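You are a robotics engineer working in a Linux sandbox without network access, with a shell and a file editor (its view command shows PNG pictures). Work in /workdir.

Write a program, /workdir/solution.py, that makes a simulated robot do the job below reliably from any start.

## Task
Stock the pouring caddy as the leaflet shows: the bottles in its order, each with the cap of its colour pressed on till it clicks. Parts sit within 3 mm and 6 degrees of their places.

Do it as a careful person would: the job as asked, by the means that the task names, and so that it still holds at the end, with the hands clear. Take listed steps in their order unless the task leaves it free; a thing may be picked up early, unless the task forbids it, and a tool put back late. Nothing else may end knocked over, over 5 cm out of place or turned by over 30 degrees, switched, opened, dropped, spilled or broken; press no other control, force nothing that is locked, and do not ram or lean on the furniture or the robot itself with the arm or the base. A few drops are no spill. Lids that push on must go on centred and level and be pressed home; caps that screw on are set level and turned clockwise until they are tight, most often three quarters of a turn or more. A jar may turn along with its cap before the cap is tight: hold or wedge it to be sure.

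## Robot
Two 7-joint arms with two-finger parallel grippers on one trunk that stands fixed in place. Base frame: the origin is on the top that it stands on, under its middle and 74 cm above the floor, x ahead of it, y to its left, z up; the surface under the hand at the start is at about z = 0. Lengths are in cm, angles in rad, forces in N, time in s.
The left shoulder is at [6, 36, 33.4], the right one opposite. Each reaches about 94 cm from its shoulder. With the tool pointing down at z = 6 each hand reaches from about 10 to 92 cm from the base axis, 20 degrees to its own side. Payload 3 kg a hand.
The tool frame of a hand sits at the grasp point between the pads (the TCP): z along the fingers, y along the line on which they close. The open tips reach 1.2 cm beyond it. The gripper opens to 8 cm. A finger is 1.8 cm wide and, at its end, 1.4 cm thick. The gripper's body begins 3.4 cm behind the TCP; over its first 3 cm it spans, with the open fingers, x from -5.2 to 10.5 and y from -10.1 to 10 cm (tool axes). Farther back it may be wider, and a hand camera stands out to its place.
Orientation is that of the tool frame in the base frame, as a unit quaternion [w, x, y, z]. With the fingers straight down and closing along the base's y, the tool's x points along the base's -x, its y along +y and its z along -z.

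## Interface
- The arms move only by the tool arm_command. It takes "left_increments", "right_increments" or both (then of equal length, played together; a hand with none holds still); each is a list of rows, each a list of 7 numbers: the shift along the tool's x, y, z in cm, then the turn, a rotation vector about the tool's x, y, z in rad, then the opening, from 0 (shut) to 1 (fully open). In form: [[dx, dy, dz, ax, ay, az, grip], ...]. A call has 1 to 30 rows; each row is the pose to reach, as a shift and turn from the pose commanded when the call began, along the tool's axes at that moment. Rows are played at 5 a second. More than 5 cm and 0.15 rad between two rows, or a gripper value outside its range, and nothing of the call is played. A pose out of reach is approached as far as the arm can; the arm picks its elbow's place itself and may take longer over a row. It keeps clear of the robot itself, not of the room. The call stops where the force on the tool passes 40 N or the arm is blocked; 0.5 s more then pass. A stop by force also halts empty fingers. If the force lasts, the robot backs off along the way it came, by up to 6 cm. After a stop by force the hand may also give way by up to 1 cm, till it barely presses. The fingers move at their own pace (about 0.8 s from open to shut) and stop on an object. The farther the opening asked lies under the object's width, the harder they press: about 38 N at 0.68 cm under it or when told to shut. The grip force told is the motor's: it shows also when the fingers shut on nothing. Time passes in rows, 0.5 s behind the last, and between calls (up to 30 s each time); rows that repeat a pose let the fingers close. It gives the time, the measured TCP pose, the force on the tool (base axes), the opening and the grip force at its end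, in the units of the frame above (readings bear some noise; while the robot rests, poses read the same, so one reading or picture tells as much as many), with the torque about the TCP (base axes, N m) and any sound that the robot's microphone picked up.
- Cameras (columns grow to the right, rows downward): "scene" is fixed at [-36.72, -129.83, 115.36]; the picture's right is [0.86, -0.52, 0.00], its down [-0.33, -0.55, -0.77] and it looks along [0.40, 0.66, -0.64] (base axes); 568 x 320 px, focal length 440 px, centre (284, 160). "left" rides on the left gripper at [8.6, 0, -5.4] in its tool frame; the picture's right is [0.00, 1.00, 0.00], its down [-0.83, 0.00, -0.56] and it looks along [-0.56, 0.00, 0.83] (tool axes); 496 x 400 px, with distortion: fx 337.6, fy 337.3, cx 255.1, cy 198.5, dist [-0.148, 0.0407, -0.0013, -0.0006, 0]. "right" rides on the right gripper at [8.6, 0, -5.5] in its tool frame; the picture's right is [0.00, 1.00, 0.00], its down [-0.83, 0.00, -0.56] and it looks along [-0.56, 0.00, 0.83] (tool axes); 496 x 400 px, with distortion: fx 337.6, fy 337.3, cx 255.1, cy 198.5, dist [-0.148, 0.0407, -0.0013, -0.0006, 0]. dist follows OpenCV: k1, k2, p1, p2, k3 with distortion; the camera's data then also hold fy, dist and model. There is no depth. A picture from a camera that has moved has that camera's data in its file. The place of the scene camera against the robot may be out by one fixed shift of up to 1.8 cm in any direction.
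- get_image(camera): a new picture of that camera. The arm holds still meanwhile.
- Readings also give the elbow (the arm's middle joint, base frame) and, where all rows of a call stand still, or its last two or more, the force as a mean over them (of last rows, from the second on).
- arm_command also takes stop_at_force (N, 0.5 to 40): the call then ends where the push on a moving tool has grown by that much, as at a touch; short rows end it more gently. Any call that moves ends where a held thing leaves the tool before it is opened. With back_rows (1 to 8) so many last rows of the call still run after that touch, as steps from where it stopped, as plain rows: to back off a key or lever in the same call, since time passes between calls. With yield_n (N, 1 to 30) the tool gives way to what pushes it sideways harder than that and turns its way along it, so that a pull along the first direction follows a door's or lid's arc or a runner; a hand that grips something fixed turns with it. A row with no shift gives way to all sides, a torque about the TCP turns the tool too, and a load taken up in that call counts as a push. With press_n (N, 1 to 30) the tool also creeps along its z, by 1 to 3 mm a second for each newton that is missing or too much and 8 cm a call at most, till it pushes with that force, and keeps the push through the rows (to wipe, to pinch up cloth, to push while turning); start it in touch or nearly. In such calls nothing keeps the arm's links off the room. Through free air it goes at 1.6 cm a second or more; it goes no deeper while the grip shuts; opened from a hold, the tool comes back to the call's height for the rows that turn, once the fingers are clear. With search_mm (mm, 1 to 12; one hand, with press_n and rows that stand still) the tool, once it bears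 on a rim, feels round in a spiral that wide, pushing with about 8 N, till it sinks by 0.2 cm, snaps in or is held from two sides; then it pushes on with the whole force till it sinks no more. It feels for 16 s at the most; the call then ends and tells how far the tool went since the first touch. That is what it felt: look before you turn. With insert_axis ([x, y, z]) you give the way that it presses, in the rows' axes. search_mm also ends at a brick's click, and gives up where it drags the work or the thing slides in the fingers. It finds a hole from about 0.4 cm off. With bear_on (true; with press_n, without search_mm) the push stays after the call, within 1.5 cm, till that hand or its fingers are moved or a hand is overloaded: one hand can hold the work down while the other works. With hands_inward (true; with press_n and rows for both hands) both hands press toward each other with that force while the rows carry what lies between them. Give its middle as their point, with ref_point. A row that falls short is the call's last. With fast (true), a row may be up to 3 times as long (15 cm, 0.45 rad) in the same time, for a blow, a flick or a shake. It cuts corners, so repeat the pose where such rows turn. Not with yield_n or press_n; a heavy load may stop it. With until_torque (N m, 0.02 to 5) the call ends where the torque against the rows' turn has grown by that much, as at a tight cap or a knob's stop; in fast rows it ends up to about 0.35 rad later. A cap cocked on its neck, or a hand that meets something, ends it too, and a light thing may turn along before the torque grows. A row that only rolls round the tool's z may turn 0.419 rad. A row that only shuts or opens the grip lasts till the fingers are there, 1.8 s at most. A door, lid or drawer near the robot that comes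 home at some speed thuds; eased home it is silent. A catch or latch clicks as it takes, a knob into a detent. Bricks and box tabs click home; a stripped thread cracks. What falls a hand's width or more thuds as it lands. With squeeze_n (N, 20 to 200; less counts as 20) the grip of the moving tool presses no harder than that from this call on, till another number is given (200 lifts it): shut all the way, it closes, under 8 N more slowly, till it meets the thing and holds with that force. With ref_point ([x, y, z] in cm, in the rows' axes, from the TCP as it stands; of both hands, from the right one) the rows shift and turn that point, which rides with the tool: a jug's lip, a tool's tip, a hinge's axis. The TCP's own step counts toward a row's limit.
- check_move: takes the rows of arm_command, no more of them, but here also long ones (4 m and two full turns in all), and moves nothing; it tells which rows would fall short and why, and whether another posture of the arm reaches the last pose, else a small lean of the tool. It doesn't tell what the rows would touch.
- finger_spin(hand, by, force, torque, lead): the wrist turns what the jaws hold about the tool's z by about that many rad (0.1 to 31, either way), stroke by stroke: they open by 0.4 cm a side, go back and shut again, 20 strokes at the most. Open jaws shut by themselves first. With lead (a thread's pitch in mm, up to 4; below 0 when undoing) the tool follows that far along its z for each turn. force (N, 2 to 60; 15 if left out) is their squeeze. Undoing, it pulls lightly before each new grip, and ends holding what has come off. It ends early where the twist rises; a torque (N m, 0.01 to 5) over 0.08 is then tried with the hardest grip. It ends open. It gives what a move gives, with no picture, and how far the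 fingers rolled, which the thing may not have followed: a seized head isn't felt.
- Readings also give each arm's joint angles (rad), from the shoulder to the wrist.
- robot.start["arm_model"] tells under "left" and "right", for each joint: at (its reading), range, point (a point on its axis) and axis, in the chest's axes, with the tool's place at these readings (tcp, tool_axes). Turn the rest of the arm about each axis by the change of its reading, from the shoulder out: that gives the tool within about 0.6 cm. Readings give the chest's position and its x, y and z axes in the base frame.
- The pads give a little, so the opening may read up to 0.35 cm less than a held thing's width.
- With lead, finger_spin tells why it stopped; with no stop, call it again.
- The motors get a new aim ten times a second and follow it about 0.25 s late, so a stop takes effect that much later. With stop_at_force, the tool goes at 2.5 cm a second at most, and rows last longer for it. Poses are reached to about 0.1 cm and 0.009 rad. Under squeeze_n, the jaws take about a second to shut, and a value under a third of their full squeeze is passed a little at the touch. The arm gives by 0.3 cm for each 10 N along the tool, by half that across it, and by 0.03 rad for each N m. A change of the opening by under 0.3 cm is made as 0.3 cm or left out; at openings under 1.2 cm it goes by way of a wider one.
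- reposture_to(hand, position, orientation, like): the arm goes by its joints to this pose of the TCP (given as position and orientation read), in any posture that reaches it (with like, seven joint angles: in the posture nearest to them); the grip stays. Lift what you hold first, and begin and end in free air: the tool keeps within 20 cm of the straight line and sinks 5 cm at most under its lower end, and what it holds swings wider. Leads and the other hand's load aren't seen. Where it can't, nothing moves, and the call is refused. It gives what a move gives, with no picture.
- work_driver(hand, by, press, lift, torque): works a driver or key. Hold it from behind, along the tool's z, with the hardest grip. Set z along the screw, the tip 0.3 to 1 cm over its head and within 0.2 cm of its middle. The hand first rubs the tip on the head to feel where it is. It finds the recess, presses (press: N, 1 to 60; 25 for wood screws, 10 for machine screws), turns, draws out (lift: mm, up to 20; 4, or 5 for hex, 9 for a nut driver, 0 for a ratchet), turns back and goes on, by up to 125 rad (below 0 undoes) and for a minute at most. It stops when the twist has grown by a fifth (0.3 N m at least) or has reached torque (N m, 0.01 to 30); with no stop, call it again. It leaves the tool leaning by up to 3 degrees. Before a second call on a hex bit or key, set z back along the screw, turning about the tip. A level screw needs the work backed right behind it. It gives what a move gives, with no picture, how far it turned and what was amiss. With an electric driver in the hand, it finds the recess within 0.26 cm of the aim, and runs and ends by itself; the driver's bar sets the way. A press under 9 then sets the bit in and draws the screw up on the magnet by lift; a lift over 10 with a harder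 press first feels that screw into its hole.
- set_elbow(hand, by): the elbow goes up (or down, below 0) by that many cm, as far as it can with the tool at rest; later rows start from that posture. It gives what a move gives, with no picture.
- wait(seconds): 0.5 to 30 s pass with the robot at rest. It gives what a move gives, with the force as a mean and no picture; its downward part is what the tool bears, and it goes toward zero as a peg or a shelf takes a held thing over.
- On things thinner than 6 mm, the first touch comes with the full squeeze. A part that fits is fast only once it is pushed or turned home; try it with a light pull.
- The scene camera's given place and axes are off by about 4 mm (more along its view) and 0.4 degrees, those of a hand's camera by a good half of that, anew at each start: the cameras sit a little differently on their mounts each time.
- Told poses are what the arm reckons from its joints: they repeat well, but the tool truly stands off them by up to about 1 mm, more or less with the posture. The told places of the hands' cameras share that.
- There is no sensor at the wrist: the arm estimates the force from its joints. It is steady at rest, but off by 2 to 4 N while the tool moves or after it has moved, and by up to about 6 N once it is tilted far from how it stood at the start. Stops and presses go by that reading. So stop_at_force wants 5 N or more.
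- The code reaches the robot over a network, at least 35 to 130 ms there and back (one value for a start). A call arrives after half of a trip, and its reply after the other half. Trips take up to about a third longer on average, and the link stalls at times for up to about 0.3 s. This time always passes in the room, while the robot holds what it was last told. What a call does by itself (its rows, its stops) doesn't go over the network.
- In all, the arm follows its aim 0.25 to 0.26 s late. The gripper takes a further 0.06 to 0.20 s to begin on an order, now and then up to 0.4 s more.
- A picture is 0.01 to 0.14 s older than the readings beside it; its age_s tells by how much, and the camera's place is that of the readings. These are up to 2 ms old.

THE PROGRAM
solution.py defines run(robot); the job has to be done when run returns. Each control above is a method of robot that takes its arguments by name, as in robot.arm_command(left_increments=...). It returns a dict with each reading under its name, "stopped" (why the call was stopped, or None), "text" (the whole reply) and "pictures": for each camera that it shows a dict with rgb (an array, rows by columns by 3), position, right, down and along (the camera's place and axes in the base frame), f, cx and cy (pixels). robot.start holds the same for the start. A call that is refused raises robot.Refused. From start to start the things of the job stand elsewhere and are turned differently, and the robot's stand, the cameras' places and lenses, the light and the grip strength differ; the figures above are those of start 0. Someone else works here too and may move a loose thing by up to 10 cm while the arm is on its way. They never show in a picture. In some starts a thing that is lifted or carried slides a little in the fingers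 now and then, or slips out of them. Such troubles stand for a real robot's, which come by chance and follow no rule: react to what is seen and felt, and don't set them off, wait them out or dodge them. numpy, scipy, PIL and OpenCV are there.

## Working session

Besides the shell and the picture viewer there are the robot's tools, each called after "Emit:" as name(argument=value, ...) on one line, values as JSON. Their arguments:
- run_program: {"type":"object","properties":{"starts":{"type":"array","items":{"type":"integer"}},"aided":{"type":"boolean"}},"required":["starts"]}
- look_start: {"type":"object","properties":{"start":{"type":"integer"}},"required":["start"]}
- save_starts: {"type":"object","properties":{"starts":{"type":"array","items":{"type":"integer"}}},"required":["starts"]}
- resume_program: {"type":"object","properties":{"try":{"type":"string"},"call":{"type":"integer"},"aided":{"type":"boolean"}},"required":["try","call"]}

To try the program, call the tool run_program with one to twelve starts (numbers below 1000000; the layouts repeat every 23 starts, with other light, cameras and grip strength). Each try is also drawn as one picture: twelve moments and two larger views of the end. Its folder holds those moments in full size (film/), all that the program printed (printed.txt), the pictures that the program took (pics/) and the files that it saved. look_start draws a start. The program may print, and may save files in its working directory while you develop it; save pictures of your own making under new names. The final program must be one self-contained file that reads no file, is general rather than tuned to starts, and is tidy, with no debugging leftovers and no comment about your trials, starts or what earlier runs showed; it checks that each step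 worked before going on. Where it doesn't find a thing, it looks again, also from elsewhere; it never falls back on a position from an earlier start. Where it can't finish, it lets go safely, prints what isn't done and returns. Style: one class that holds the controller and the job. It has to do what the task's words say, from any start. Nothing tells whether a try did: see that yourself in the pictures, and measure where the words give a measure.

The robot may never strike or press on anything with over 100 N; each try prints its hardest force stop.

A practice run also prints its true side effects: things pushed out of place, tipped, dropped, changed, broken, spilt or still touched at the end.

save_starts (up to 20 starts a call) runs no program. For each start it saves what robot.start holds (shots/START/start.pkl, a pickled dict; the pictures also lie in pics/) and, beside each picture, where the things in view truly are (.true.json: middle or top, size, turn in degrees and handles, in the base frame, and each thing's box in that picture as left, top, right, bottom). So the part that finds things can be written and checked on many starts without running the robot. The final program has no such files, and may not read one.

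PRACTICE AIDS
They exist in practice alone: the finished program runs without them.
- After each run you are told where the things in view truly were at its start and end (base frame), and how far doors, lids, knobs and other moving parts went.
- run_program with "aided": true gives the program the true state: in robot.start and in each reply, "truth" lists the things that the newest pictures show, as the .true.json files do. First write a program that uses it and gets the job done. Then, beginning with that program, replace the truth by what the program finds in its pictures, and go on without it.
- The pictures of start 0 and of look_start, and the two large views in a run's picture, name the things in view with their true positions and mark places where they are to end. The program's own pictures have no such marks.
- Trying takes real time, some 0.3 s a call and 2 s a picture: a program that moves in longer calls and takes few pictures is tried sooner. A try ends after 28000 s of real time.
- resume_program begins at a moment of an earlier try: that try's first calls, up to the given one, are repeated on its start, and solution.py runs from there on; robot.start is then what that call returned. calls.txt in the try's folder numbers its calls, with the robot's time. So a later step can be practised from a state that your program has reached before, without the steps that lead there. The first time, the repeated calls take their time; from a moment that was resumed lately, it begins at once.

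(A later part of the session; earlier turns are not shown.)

View /workdir/pics/m.png

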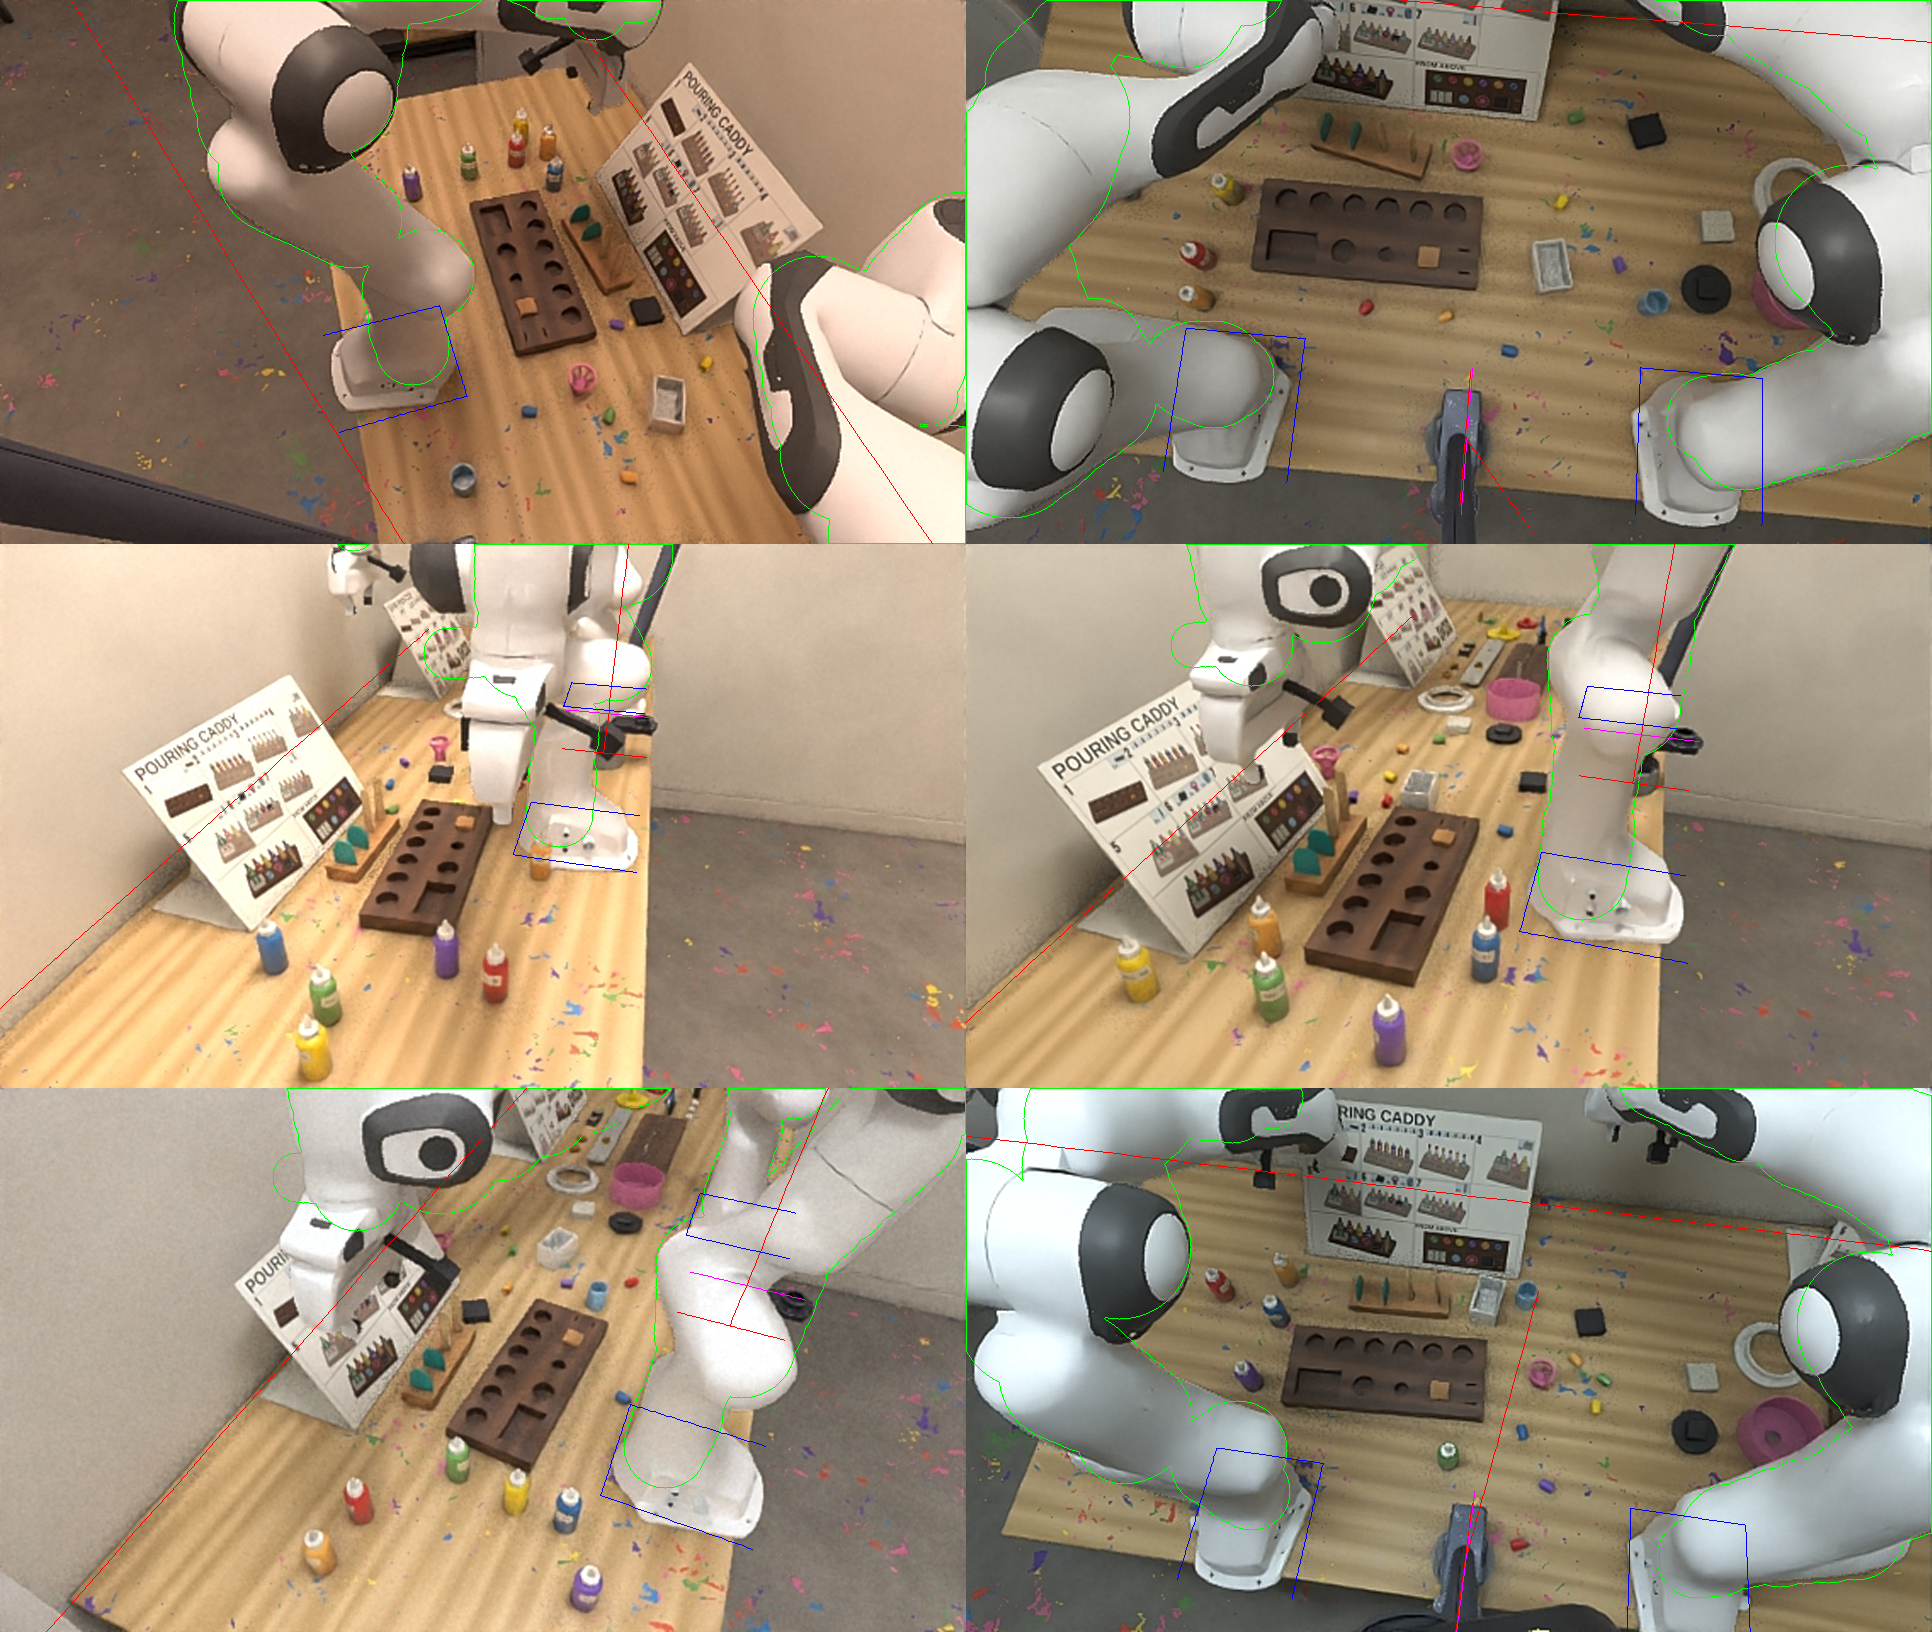

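```bash
mkdir -p /workdir/src; cd /workdir; cat > src/10_geometry.py <<'E'
"""Stocks the pouring caddy as its leaflet shows.

Lengths are in cm, angles in rad, forces in N. A pose is a 4 x 4 matrix. The file has four
layers: rigid motions and solids, the arms' geometry, the kit's shapes with the vision that
fits them to pictures, and the class that drives the robot through the job.
"""
import heapq
import itertools
from collections import namedtuple
from dataclasses import dataclass, field, replace
from functools import cached_property

import cv2
import numpy as np
from scipy import ndimage
from scipy.spatial.transform import Rotation

# ------------------------------------------------------------------ rigid motions and solids

UP = np.array([0.0, 0.0, 1.0])


def shift(x=0.0, y=0.0, z=0.0):
    pose = np.eye(4)
    pose[:3, 3] = x, y, z
    return pose


def turn(axis, angle):
    """A turn about "x", "y" or "z"; an array of angles gives an array of poses."""
    i, j = {"x": (1, 2), "y": (2, 0), "z": (0, 1)}[axis]
    pose = np.tile(np.eye(4), np.shape(angle) + (1, 1))
    pose[..., i, i] = pose[..., j, j] = np.cos(angle)
    pose[..., j, i] = np.sin(angle)
    pose[..., i, j] = -np.sin(angle)
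    return pose


def motion(six):
    """The pose of a shift and a rotation vector."""
    pose = shift(*six[:3])
    pose[:3, :3] = cv2.Rodrigues(np.array(six[3:], float))[0]
    return pose


def six_of(pose):
    return np.r_[pose[:3, 3], Rotation.from_matrix(pose[:3, :3]).as_rotvec()]


def inverse(pose):
    return np.linalg.inv(pose)


def carry(pose, points):
    """Points moved by a pose, or by each of an array of poses."""
    return np.asarray(points, float) @ np.swapaxes(pose[..., :3, :3], -1, -2) + pose[..., None, :3, 3]


def norm(vectors):
    return np.linalg.norm(vectors, axis=-1)


def unit(vectors):
    return vectors / np.maximum(norm(vectors), 1e-9)[..., None]


def around(count):
    return np.arange(count) * 2 * np.pi / count


def heading(vector):
    return np.arctan2(vector[1], vector[0])


def lean(pose):
    """The angle between a pose's z and the vertical."""
    return np.arccos(np.clip(pose[..., 2, 2], -1, 1))


# A box, or a cylinder about its z, grown all round by pad.
Solid = namedtuple("Solid", "pose half round pad", defaults=(False, 0.0))


def box(low, high, pose=np.eye(4)):
    low, high = np.array(low, float), np.array(high, float)
    return Solid(pose @ shift(*(low + high) / 2), (high - low) / 2)


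def balls(spheres):
    return [Solid(shift(*sphere[:3]), np.zeros(3), False, sphere[3]) for sphere in spheres]


class Solids:
    """A set of solids that answers distance and line-of-sight questions."""
    FAR = 5.0

    def __init__(self, solids):
        poses, self.half, self.round, self.pad = (np.array(column) for column in zip(*solids))
        self.axes, self.middle = poses[:, :3, :3], poses[:, :3, 3]
        self.bound = norm(self.half) + self.pad

    def room(self, centres, radii):
        """The least gap to the solids, up to FAR, for each row of spheres."""
        points = centres.reshape(-1, 3)
        radii = np.broadcast_to(radii, centres.shape[:-1]).ravel()
        apart = (points ** 2).sum(1)[:, None] + (self.middle ** 2).sum(1) - 2 * points @ self.middle.T
        i, j = np.nonzero(apart < (radii[:, None] + self.bound + self.FAR) ** 2)
        local = np.abs(np.einsum("nab,na->nb", self.axes[j], points[i] - self.middle[j]))
        out = local - self.half[j]
        is_round = self.round[j]
        out[is_round, 0] = norm(local[is_round, :2]) - self.half[j[is_round], 0]
        out[is_round, 1] = -99.0
        gaps = norm(np.maximum(out, 0)) + np.minimum(out.max(1), 0) - self.pad[j] - radii[i]
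        least = np.full(len(centres), self.FAR)
        np.minimum.at(least, i // centres.shape[1], gaps)
        return least

    def hide(self, eye, points, grow=0.0):
        """Which points the solids hide from the eye."""
        rays = points - eye
        to_middle = self.middle - eye
        along = np.clip(rays @ to_middle.T / (rays ** 2).sum(1)[:, None], 0, 1)
        miss = (to_middle ** 2).sum(1) - 2 * along * (rays @ to_middle.T) + along ** 2 * (rays ** 2).sum(1)[:, None]
        i, j = np.nonzero(miss < (self.bound + grow) ** 2)
        start = np.einsum("nab,na->nb", self.axes[j], -to_middle[j])
        way = np.einsum("nab,na->nb", self.axes[j], rays[i]) + 1e-9
        half = self.half[j] + (self.pad[j] + grow)[:, None]
        ends = np.sort([(-half - start) / way, (half - start) / way], axis=0)
        enter, leave = np.maximum(ends[0].max(1), 0), np.minimum(ends[1].min(1), 1)
        nearest = np.clip(-(start * way)[:, :2].sum(1) / (way[:, :2] ** 2).sum(1), enter, leave)
        off_axis = norm(start[:, :2] + nearest[:, None] * way[:, :2])
        hit = (enter < leave) & (~self.round[j] | (off_axis < half[:, 0]))
        return np.bincount(i[hit], minlength=len(points)) > 0


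E
cat > src/20_arms.py <<'E'
# ---------------------------------------------------------------------------------- the arms

HANDS = ("left", "right")
OTHER = {"left": "right", "right": "left"}
ARM_FOOT = {"left": shift(6, 36, 0.1), "right": shift(6, -36, 0.1)}
# Each link's frame in that of the link before, and how joint readings map to their turns.
LINK_STEPS = [shift(*offset) @ turn("x", twist * np.pi / 2) for offset, twist in (
    ((0, 0, 33.3), 0), ((0, 0, 0), -1), ((0, -31.6, 0), 1), ((8.25, 0, 0), 1),
    ((-8.25, 38.4, 0), -1), ((0, 0, 0), 1), ((8.8, 0, 0), 1))]
JOINT_SIGN = {"left": np.array([-1, 1, -1, -1, -1, -1, -1]), "right": np.array([1, 1, 1, -1, 1, -1, 1])}
JOINT_ZERO = {"left": np.pi * np.array([0, 0, 0, 0, 0, 1, -0.25]), "right": np.pi * np.array([0, 0, 0, 0, 0, 1, 0.25])}
TOOL_STEP = {"left": shift(z=20.72) @ turn("z", 1.25 * np.pi), "right": shift(z=20.72) @ turn("z", 0.75 * np.pi)}
JOINT_LOW = np.array([-2.86, -1.72, -2.86, 0.45, -2.86, -0.57, -3.64])
JOINT_HIGH = np.array([2.86, 1.72, 2.86, 3.03, 2.86, 2.45, 2.07])
PARKS = [np.array([swing, -0.1, 0, 1.9, 0, 1.3, -0.8]) for swing in (-1.3, -0.7, -2.0, -2.7)]
DOWN = turn("y", np.pi)
CAMERA = shift(8.57, 0, -5.54) @ turn("y", -0.5974) @ turn("z", np.pi / 2)
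FULL_GAP = 8.0


def beads(start, end, radius, count):
    return [(*point, radius) for point in np.linspace(start, end, count)]


LINK_SPHERES = {
    1: beads((0, 0, -18), (0, 0, -11), 5.8, 3) + beads((0, -2, -7), (0, -7, 0), 6.0, 3),
    2: beads((0, 0, 7), (0, -7, 2), 6.0, 3) + beads((0, -11, 0), (0, -19, 0), 5.8, 3),
    3: beads((0, 0, -12), (0, 0, -8), 5.8, 2) + beads((3, 2, -4), (8.25, 6, 0), 5.8, 3),
    4: beads((0, 0, 6), (-5, 4, 2), 5.8, 3) + beads((-8.25, 8, 0), (-8.25, 12, 0), 5.8, 2),
    5: (beads((0, 0, -26), (0, 2, -20), 5.8, 3) + beads((0, 6, -16), (0, 8, -5), 4.2, 4)
        + beads((0, 4, 0), (0, 7.5, 0), 5.2, 2)),
    6: beads((0, 0, -1), (5, 0, 0), 5.3, 2) + beads((8.8, -2, 0), (8.8, 4, 0), 4.9, 3)}
HAND_SPHERES = np.array(
    beads((0, 0, -13.3), (0, 0, -16), 4.6, 2) + beads((0, -7, -13.3), (0, 7, -13.3), 2.7, 5)
    + [bead for z in (-5.8, -8.0, -10.0) for bead in beads((0, -8, z), (0, 8, z), 2.4, 9)]
    + [bead for x in (-1.1, 1.1) for bead in beads((x, -9.2, -4.45), (x, 9.2, -4.45), 1.05, 13)]
    + [bead for y in (-0.9, 0.9) for bead in beads((-4.3, y, -5.2), (-4.3, y, -7.4), 1.15, 3)]
    + beads((3.5, 0, -9.1), (7.2, 0, -7.6), 0.9, 3) + [(9.2, 0, -6.6, 2.2)])
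FINGER_SPHERES = np.array(
    [(x, y, z, 0.48) for x in (-0.45, 0.45) for y in (0.48, 0.95) for z in (0.72, -0.05)]
    + [(x, y, z, r) for x in (-0.4, 0.4) for y, z, r in ((1.4, -1.0, 0.6), (1.9, -1.9, 0.7))] + [(0, 1.8, -2.8, 1.0)])
# The arms' feet and columns, and the camera mast between them.
TRUNK = [solid for foot in ARM_FOOT.values() for solid in (
    Solid(foot @ shift(z=2.5), np.array([7.3, 7.3, 2.5]), True), Solid(foot @ shift(z=10), np.array([6.2, 6.2, 10]), True),
    box((-15.5, -9.5, 0), (1, 9.5, 1.5), foot), box((-14, -7.5, 0), (0, 7.5, 11), foot))] + [
    box((-16, -4.5, 0), (6, 4.5, 13)), box((-45, -3, 0), (2, 3, 110))]


def link_frames(hand, postures):
    """For each posture the frames of the seven links (1 to 7) and of the tool (8)."""
    angles = np.atleast_2d(postures) * JOINT_SIGN[hand] + JOINT_ZERO[hand]
    turns = turn("z", angles)
    frames = [np.broadcast_to(ARM_FOOT[hand], (len(angles), 4, 4))]
    for joint, step in enumerate(LINK_STEPS):
        frames.append(frames[-1] @ step @ turns[:, joint])
    return np.stack(frames + [frames[-1] @ TOOL_STEP[hand]], axis=1)


def tool_at(hand, posture):
    return link_frames(hand, posture)[0, 8]


def link_spheres(frames, links):
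    spheres = [np.array(LINK_SPHERES[link]) for link in links]
    centres = [carry(frames[:, link], own[:, :3]) for link, own in zip(links, spheres)]
    return np.concatenate(centres, axis=1), np.concatenate(spheres)[:, 3]


def hand_spheres(gap):
    finger = FINGER_SPHERES + (0, gap / 2, 0, 0)
    return np.vstack([HAND_SPHERES, finger, finger * (1, -1, 1, 1)])


def arm_solids(hand, posture, with_hand=True):
    frames = link_frames(hand, posture)
    centres, radii = link_spheres(frames, LINK_SPHERES)
    gripper = [box((-5.3, -10.3, -18), (11, 10.3, 1.2), frames[0, 8])] if with_hand else []
    return balls(np.c_[centres[0], radii]) + gripper


def limit_room(postures):
    return np.minimum(postures - JOINT_LOW, JOINT_HIGH - postures)


def solve_postures(hand, tools, steps=65):
    """The postures that reach each tool pose, sampled over the last joint: (postures, pose index)."""
    last = np.linspace(-2.8, 2.8, steps)
    wrist = (tools @ inverse(TOOL_STEP[hand]))[:, None] @ inverse(LINK_STEPS[6] @ turn("z", last))
    index, last = np.repeat(np.arange(len(tools)), steps), np.tile(last, len(tools))
    wrist = wrist.reshape(-1, 4, 4)
    shoulder = np.einsum("nab,na->nb", wrist[:, :3, :3], (ARM_FOOT[hand] @ LINK_STEPS[0])[:3, 3] - wrist[:, :3, 3])
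    upper, fore = np.hypot(31.6, 8.25), np.hypot(38.4, 8.25)
    with np.errstate(invalid="ignore"):
        elbow = (np.arccos((upper ** 2 + fore ** 2 - norm(shoulder) ** 2) / (2 * upper * fore))
                 - np.pi - np.arctan(8.25 / 31.6) - np.arctan(8.25 / 38.4))
        across = 8.25 - 8.25 * np.cos(elbow) - 31.6 * np.sin(elbow)
        along = 8.25 * np.sin(elbow) - 31.6 * np.cos(elbow) - 38.4
        roll = np.arcsin(shoulder[:, 2] / across)
    real = np.isfinite(roll)
    index, last, wrist, shoulder, elbow, across, along, roll = (
        values[real] for values in (index, last, wrist, shoulder, elbow, across, along, roll))
    found = []
    for fifth in (roll, np.pi - roll):
        sixth = np.arctan2(along, across * np.cos(fifth)) - np.arctan2(shoulder[:, 1], shoulder[:, 0])
        chain = LINK_STEPS[3] @ turn("z", elbow) @ LINK_STEPS[4] @ turn("z", fifth) @ LINK_STEPS[5] @ turn("z", sixth)
        axes = wrist[:, :3, :3] @ np.swapaxes(chain[:, :3, :3], 1, 2)
        for side in (1, -1):
            found.append(np.c_[np.arctan2(side * axes[:, 1, 2], side * axes[:, 0, 2]), side * lean(axes),
                               np.arctan2(side * axes[:, 2, 1], -side * axes[:, 2, 0]), elbow, fifth, sixth, last])
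    middle = (JOINT_LOW + JOINT_HIGH) / 2
    postures = ((np.vstack(found) - JOINT_ZERO[hand]) * JOINT_SIGN[hand] - middle + np.pi) % (2 * np.pi) - np.pi + middle
    allowed = limit_room(postures).min(1) > 0.04
    return postures[allowed], np.tile(index, 4)[allowed]


def posture_cost(postures, start):
    """Low for postures that are near the start, far from the limits and not contorted."""
    return (0.5 * np.abs(postures - start).max(-1) + 1.5 * np.exp(-limit_room(postures) / 0.12).sum(-1)
            + np.abs(postures) @ (0.05, 0.1, 0.25, 0, 0.15, 0, 0))


def track(hand, posture, goal):
    """The postures through which a straight move of the tool to the goal leads; None if it falls short."""
    start = tool_at(hand, posture)
    way = six_of(inverse(start) @ goal)
    steps = int(max(norm(way[:3]) / 1.5, norm(way[3:]) / 0.08)) + 1
    path = [posture]
    for share in np.r_[np.arange(1, steps + 1) / steps, 1.0]:
        frames = link_frames(hand, path[-1])[0]
        tool, aim = frames[8], start @ motion(way * share)
        error = np.r_[(aim - tool)[:3, 3] / 100, tool[:3, :3] @ six_of(inverse(tool) @ aim)[3:]]
        axes = frames[1:8, :3, 2] * JOINT_SIGN[hand][:, None]
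        jacobian = np.c_[np.cross(axes, tool[:3, 3] - frames[1:8, :3, 3]) / 100, axes].T
        path.append(path[-1] + jacobian.T @ np.linalg.solve(jacobian @ jacobian.T + 1e-4 * np.eye(6), error))
    path = np.array(path)
    smooth = np.abs(np.diff(path, axis=0)).max() < 0.2 and norm((tool_at(hand, path[-1]) - goal)[:3, 3]) < 0.2
    return path if smooth and limit_room(path[1:]).min() > 0.02 else None


E
cat > dev/t3.py <<'E'
exec(open('src/10_geometry.py').read()+open('src/20_arms.py').read())
import pickle,time
st=pickle.load(open('shots/3/start.pkl','rb'))
for h in HANDS:
    q=np.array(st[h+'_joint angles']);T=tool_at(h,q);p=st['pictures'][h]
    print(np.round(T[:3,3]-st[h+'_position'],2),np.round((T@CAMERA)[:3].T-[p['right'],p['down'],p['along'],p['position']],3).tolist())
    t=time.time();Q,i=solve_postures(h,np.array([T]*100));print(time.time()-t,len(Q)/100,np.abs(link_frames(h,Q[i==0])[:,8]-T).max(),np.abs(Q-q).max(1).min())
    t=time.time();P=track(h,q,shift(z=-15)@T);print(time.time()-t,P[-1].round(2))
E
python3 dev/t3.py
```

```text
[-0.03  0.01 -0.11] [[0.001, -0.0, -0.001], [0.001, -0.001, -0.001], [-0.001, -0.001, -0.001], [-0.009, 0.013, -0.085]]
0.015777111053466797 37.0 4.618527782440651e-14 0.031350439552643994
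0.002223491668701172 [-0.44 -0.19  0.05  2.88  0.02  0.45 -0.41]
[-0.02  0.04  0.03] [[-0.001, -0.0, 0.001], [-0.001, 0.0, 0.001], [0.001, 0.001, 0.001], [-0.062, -0.095, 0.145]]
0.0030345916748046875 30.0 4.263256414560601e-14 0.09390385713709218
0.0018229484558105469 [ 0.62  0.4   0.08  1.96 -0.05  0.78  0.73]
```

```bash
cd /workdir && ls -la . src dev && cat src/10_geometry.py src/20_arms.py
```

```text
.:
total 48
drwxr-xr-x  8 agent agent 4096 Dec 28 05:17 .
drwxr-xr-x 22 root  root  4096 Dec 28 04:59 ..
drwxr-xr-x  2 agent agent 4096 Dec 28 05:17 dev
drwxr-xr-x  2 agent agent 4096 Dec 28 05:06 pics
drwxr-xr-x  6 agent agent 4096 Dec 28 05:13 runs
drwxr-xr-x 25 agent agent 4096 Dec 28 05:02 shots
-rw-r--r--  1 agent agent  502 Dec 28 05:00 show.py
-rw-r--r--  1 agent agent 5691 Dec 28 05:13 solution.py
drwxr-xr-x  2 agent agent 4096 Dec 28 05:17 src
drwxr-xr-x  3 agent agent 4096 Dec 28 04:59 start0

dev:
total 36
drwxr-xr-x 2 agent agent 4096 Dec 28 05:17 .
drwxr-xr-x 8 agent agent 4096 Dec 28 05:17 ..
-rw-r--r-- 1 agent agent 2311 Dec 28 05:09 base.py
-rw-r--r-- 1 agent agent 1058 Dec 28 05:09 kin.py
-rw-r--r-- 1 agent agent 1515 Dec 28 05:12 meas.py
-rw-r--r-- 1 agent agent  732 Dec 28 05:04 mont.py
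-rw-r--r-- 1 agent agent 2167 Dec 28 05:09 t1.py
-rw-r--r-- 1 agent agent 1715 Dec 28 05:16 t2.py
-rw-r--r-- 1 agent agent  601 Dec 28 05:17 t3.py

src:
total 24
drwxr-xr-x 2 agent agent 4096 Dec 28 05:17 .
drwxr-xr-x 8 agent agent 4096 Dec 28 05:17 ..
-rw-r--r-- 1 agent agent 4850 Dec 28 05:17 10_geometry.py
-rw-r--r-- 1 agent agent 7791 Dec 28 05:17 20_arms.py
"""Stocks the pouring caddy as its leaflet shows.

Lengths are in cm, angles in rad, forces in N. A pose is a 4 x 4 matrix. The file has four
layers: rigid motions and solids, the arms' geometry, the kit's shapes with the vision that
fits them to pictures, and the class that drives the robot through the job.
"""
import heapq
import itertools
from collections import namedtuple
from dataclasses import dataclass, field, replace
from functools import cached_property

import cv2
import numpy as np
from scipy import ndimage
from scipy.spatial.transform import Rotation

# ------------------------------------------------------------------ rigid motions and solids

UP = np.array([0.0, 0.0, 1.0])


def shift(x=0.0, y=0.0, z=0.0):
    pose = np.eye(4)
    pose[:3, 3] = x, y, z
    return pose


def turn(axis, angle):
    """A turn about "x", "y" or "z"; an array of angles gives an array of poses."""
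    i, j = {"x": (1, 2), "y": (2, 0), "z": (0, 1)}[axis]
    pose = np.tile(np.eye(4), np.shape(angle) + (1, 1))
    pose[..., i, i] = pose[..., j, j] = np.cos(angle)
    pose[..., j, i] = np.sin(angle)
    pose[..., i, j] = -np.sin(angle)
    return pose


def motion(six):
    """The pose of a shift and a rotation vector."""
    pose = shift(*six[:3])
    pose[:3, :3] = cv2.Rodrigues(np.array(six[3:], float))[0]
    return pose


def six_of(pose):
    return np.r_[pose[:3, 3], Rotation.from_matrix(pose[:3, :3]).as_rotvec()]


def inverse(pose):
    return np.linalg.inv(pose)


def carry(pose, points):
    """Points moved by a pose, or by each of an array of poses."""
    return np.asarray(points, float) @ np.swapaxes(pose[..., :3, :3], -1, -2) + pose[..., None, :3, 3]


def norm(vectors):
    return np.linalg.norm(vectors, axis=-1)


def unit(vectors):
    return vectors / np.maximum(norm(vectors), 1e-9)[..., None]


def around(count):
    return np.arange(count) * 2 * np.pi / count


def heading(vector):
    return np.arctan2(vector[1], vector[0])


def lean(pose):
    """The angle between a pose's z and the vertical."""
    return np.arccos(np.clip(pose[..., 2, 2], -1, 1))


# A box, or a cylinder about its z, grown all round by pad.
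Solid = namedtuple("Solid", "pose half round pad", defaults=(False, 0.0))


def box(low, high, pose=np.eye(4)):
    low, high = np.array(low, float), np.array(high, float)
    return Solid(pose @ shift(*(low + high) / 2), (high - low) / 2)


def balls(spheres):
    return [Solid(shift(*sphere[:3]), np.zeros(3), False, sphere[3]) for sphere in spheres]


class Solids:
    """A set of solids that answers distance and line-of-sight questions."""
    FAR = 5.0

    def __init__(self, solids):
        poses, self.half, self.round, self.pad = (np.array(column) for column in zip(*solids))
        self.axes, self.middle = poses[:, :3, :3], poses[:, :3, 3]
        self.bound = norm(self.half) + self.pad

    def room(self, centres, radii):
        """The least gap to the solids, up to FAR, for each row of spheres."""
        points = centres.reshape(-1, 3)
        radii = np.broadcast_to(radii, centres.shape[:-1]).ravel()
        apart = (points ** 2).sum(1)[:, None] + (self.middle ** 2).sum(1) - 2 * points @ self.middle.T
        i, j = np.nonzero(apart < (radii[:, None] + self.bound + self.FAR) ** 2)
        local = np.abs(np.einsum("nab,na->nb", self.axes[j], points[i] - self.middle[j]))
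        out = local - self.half[j]
        is_round = self.round[j]
        out[is_round, 0] = norm(local[is_round, :2]) - self.half[j[is_round], 0]
        out[is_round, 1] = -99.0
        gaps = norm(np.maximum(out, 0)) + np.minimum(out.max(1), 0) - self.pad[j] - radii[i]
        least = np.full(len(centres), self.FAR)
        np.minimum.at(least, i // centres.shape[1], gaps)
        return least

    def hide(self, eye, points, grow=0.0):
        """Which points the solids hide from the eye."""
        rays = points - eye
        to_middle = self.middle - eye
        along = np.clip(rays @ to_middle.T / (rays ** 2).sum(1)[:, None], 0, 1)
        miss = (to_middle ** 2).sum(1) - 2 * along * (rays @ to_middle.T) + along ** 2 * (rays ** 2).sum(1)[:, None]
        i, j = np.nonzero(miss < (self.bound + grow) ** 2)
        start = np.einsum("nab,na->nb", self.axes[j], -to_middle[j])
        way = np.einsum("nab,na->nb", self.axes[j], rays[i]) + 1e-9
        half = self.half[j] + (self.pad[j] + grow)[:, None]
        ends = np.sort([(-half - start) / way, (half - start) / way], axis=0)
        enter, leave = np.maximum(ends[0].max(1), 0), np.minimum(ends[1].min(1), 1)
        nearest = np.clip(-(start * way)[:, :2].sum(1) / (way[:, :2] ** 2).sum(1), enter, leave)
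        off_axis = norm(start[:, :2] + nearest[:, None] * way[:, :2])
        hit = (enter < leave) & (~self.round[j] | (off_axis < half[:, 0]))
        return np.bincount(i[hit], minlength=len(points)) > 0


# ---------------------------------------------------------------------------------- the arms

HANDS = ("left", "right")
OTHER = {"left": "right", "right": "left"}
ARM_FOOT = {"left": shift(6, 36, 0.1), "right": shift(6, -36, 0.1)}
# Each link's frame in that of the link before, and how joint readings map to their turns.
LINK_STEPS = [shift(*offset) @ turn("x", twist * np.pi / 2) for offset, twist in (
    ((0, 0, 33.3), 0), ((0, 0, 0), -1), ((0, -31.6, 0), 1), ((8.25, 0, 0), 1),
    ((-8.25, 38.4, 0), -1), ((0, 0, 0), 1), ((8.8, 0, 0), 1))]
JOINT_SIGN = {"left": np.array([-1, 1, -1, -1, -1, -1, -1]), "right": np.array([1, 1, 1, -1, 1, -1, 1])}
JOINT_ZERO = {"left": np.pi * np.array([0, 0, 0, 0, 0, 1, -0.25]), "right": np.pi * np.array([0, 0, 0, 0, 0, 1, 0.25])}
TOOL_STEP = {"left": shift(z=20.72) @ turn("z", 1.25 * np.pi), "right": shift(z=20.72) @ turn("z", 0.75 * np.pi)}
JOINT_LOW = np.array([-2.86, -1.72, -2.86, 0.45, -2.86, -0.57, -3.64])
JOINT_HIGH = np.array([2.86, 1.72, 2.86, 3.03, 2.86, 2.45, 2.07])
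PARKS = [np.array([swing, -0.1, 0, 1.9, 0, 1.3, -0.8]) for swing in (-1.3, -0.7, -2.0, -2.7)]
DOWN = turn("y", np.pi)
CAMERA = shift(8.57, 0, -5.54) @ turn("y", -0.5974) @ turn("z", np.pi / 2)
FULL_GAP = 8.0


def beads(start, end, radius, count):
    return [(*point, radius) for point in np.linspace(start, end, count)]


LINK_SPHERES = {
    1: beads((0, 0, -18), (0, 0, -11), 5.8, 3) + beads((0, -2, -7), (0, -7, 0), 6.0, 3),
    2: beads((0, 0, 7), (0, -7, 2), 6.0, 3) + beads((0, -11, 0), (0, -19, 0), 5.8, 3),
    3: beads((0, 0, -12), (0, 0, -8), 5.8, 2) + beads((3, 2, -4), (8.25, 6, 0), 5.8, 3),
    4: beads((0, 0, 6), (-5, 4, 2), 5.8, 3) + beads((-8.25, 8, 0), (-8.25, 12, 0), 5.8, 2),
    5: (beads((0, 0, -26), (0, 2, -20), 5.8, 3) + beads((0, 6, -16), (0, 8, -5), 4.2, 4)
        + beads((0, 4, 0), (0, 7.5, 0), 5.2, 2)),
    6: beads((0, 0, -1), (5, 0, 0), 5.3, 2) + beads((8.8, -2, 0), (8.8, 4, 0), 4.9, 3)}
HAND_SPHERES = np.array(
    beads((0, 0, -13.3), (0, 0, -16), 4.6, 2) + beads((0, -7, -13.3), (0, 7, -13.3), 2.7, 5)
    + [bead for z in (-5.8, -8.0, -10.0) for bead in beads((0, -8, z), (0, 8, z), 2.4, 9)]
    + [bead for x in (-1.1, 1.1) for bead in beads((x, -9.2, -4.45), (x, 9.2, -4.45), 1.05, 13)]
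    + [bead for y in (-0.9, 0.9) for bead in beads((-4.3, y, -5.2), (-4.3, y, -7.4), 1.15, 3)]
    + beads((3.5, 0, -9.1), (7.2, 0, -7.6), 0.9, 3) + [(9.2, 0, -6.6, 2.2)])
FINGER_SPHERES = np.array(
    [(x, y, z, 0.48) for x in (-0.45, 0.45) for y in (0.48, 0.95) for z in (0.72, -0.05)]
    + [(x, y, z, r) for x in (-0.4, 0.4) for y, z, r in ((1.4, -1.0, 0.6), (1.9, -1.9, 0.7))] + [(0, 1.8, -2.8, 1.0)])
# The arms' feet and columns, and the camera mast between them.
TRUNK = [solid for foot in ARM_FOOT.values() for solid in (
    Solid(foot @ shift(z=2.5), np.array([7.3, 7.3, 2.5]), True), Solid(foot @ shift(z=10), np.array([6.2, 6.2, 10]), True),
    box((-15.5, -9.5, 0), (1, 9.5, 1.5), foot), box((-14, -7.5, 0), (0, 7.5, 11), foot))] + [
    box((-16, -4.5, 0), (6, 4.5, 13)), box((-45, -3, 0), (2, 3, 110))]


def link_frames(hand, postures):
    """For each posture the frames of the seven links (1 to 7) and of the tool (8)."""
    angles = np.atleast_2d(postures) * JOINT_SIGN[hand] + JOINT_ZERO[hand]
    turns = turn("z", angles)
    frames = [np.broadcast_to(ARM_FOOT[hand], (len(angles), 4, 4))]
    for joint, step in enumerate(LINK_STEPS):
        frames.append(frames[-1] @ step @ turns[:, joint])
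    return np.stack(frames + [frames[-1] @ TOOL_STEP[hand]], axis=1)


def tool_at(hand, posture):
    return link_frames(hand, posture)[0, 8]


def link_spheres(frames, links):
    spheres = [np.array(LINK_SPHERES[link]) for link in links]
    centres = [carry(frames[:, link], own[:, :3]) for link, own in zip(links, spheres)]
    return np.concatenate(centres, axis=1), np.concatenate(spheres)[:, 3]


def hand_spheres(gap):
    finger = FINGER_SPHERES + (0, gap / 2, 0, 0)
    return np.vstack([HAND_SPHERES, finger, finger * (1, -1, 1, 1)])


def arm_solids(hand, posture, with_hand=True):
    frames = link_frames(hand, posture)
    centres, radii = link_spheres(frames, LINK_SPHERES)
    gripper = [box((-5.3, -10.3, -18), (11, 10.3, 1.2), frames[0, 8])] if with_hand else []
    return balls(np.c_[centres[0], radii]) + gripper


def limit_room(postures):
    return np.minimum(postures - JOINT_LOW, JOINT_HIGH - postures)


def solve_postures(hand, tools, steps=65):
    """The postures that reach each tool pose, sampled over the last joint: (postures, pose index)."""
    last = np.linspace(-2.8, 2.8, steps)
    wrist = (tools @ inverse(TOOL_STEP[hand]))[:, None] @ inverse(LINK_STEPS[6] @ turn("z", last))
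    index, last = np.repeat(np.arange(len(tools)), steps), np.tile(last, len(tools))
    wrist = wrist.reshape(-1, 4, 4)
    shoulder = np.einsum("nab,na->nb", wrist[:, :3, :3], (ARM_FOOT[hand] @ LINK_STEPS[0])[:3, 3] - wrist[:, :3, 3])
    upper, fore = np.hypot(31.6, 8.25), np.hypot(38.4, 8.25)
    with np.errstate(invalid="ignore"):
        elbow = (np.arccos((upper ** 2 + fore ** 2 - norm(shoulder) ** 2) / (2 * upper * fore))
                 - np.pi - np.arctan(8.25 / 31.6) - np.arctan(8.25 / 38.4))
        across = 8.25 - 8.25 * np.cos(elbow) - 31.6 * np.sin(elbow)
        along = 8.25 * np.sin(elbow) - 31.6 * np.cos(elbow) - 38.4
        roll = np.arcsin(shoulder[:, 2] / across)
    real = np.isfinite(roll)
    index, last, wrist, shoulder, elbow, across, along, roll = (
        values[real] for values in (index, last, wrist, shoulder, elbow, across, along, roll))
    found = []
    for fifth in (roll, np.pi - roll):
        sixth = np.arctan2(along, across * np.cos(fifth)) - np.arctan2(shoulder[:, 1], shoulder[:, 0])
        chain = LINK_STEPS[3] @ turn("z", elbow) @ LINK_STEPS[4] @ turn("z", fifth) @ LINK_STEPS[5] @ turn("z", sixth)
        axes = wrist[:, :3, :3] @ np.swapaxes(chain[:, :3, :3], 1, 2)
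        for side in (1, -1):
            found.append(np.c_[np.arctan2(side * axes[:, 1, 2], side * axes[:, 0, 2]), side * lean(axes),
                               np.arctan2(side * axes[:, 2, 1], -side * axes[:, 2, 0]), elbow, fifth, sixth, last])
    middle = (JOINT_LOW + JOINT_HIGH) / 2
    postures = ((np.vstack(found) - JOINT_ZERO[hand]) * JOINT_SIGN[hand] - middle + np.pi) % (2 * np.pi) - np.pi + middle
    allowed = limit_room(postures).min(1) > 0.04
    return postures[allowed], np.tile(index, 4)[allowed]


def posture_cost(postures, start):
    """Low for postures that are near the start, far from the limits and not contorted."""
    return (0.5 * np.abs(postures - start).max(-1) + 1.5 * np.exp(-limit_room(postures) / 0.12).sum(-1)
            + np.abs(postures) @ (0.05, 0.1, 0.25, 0, 0.15, 0, 0))


def track(hand, posture, goal):
    """The postures through which a straight move of the tool to the goal leads; None if it falls short."""
    start = tool_at(hand, posture)
    way = six_of(inverse(start) @ goal)
    steps = int(max(norm(way[:3]) / 1.5, norm(way[3:]) / 0.08)) + 1
    path = [posture]
    for share in np.r_[np.arange(1, steps + 1) / steps, 1.0]:
        frames = link_frames(hand, path[-1])[0]
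        tool, aim = frames[8], start @ motion(way * share)
        error = np.r_[(aim - tool)[:3, 3] / 100, tool[:3, :3] @ six_of(inverse(tool) @ aim)[3:]]
        axes = frames[1:8, :3, 2] * JOINT_SIGN[hand][:, None]
        jacobian = np.c_[np.cross(axes, tool[:3, 3] - frames[1:8, :3, 3]) / 100, axes].T
        path.append(path[-1] + jacobian.T @ np.linalg.solve(jacobian @ jacobian.T + 1e-4 * np.eye(6), error))
    path = np.array(path)
    smooth = np.abs(np.diff(path, axis=0)).max() < 0.2 and norm((tool_at(hand, path[-1]) - goal)[:3, 3]) < 0.2
    return path if smooth and limit_room(path[1:]).min() > 0.02 else None
```

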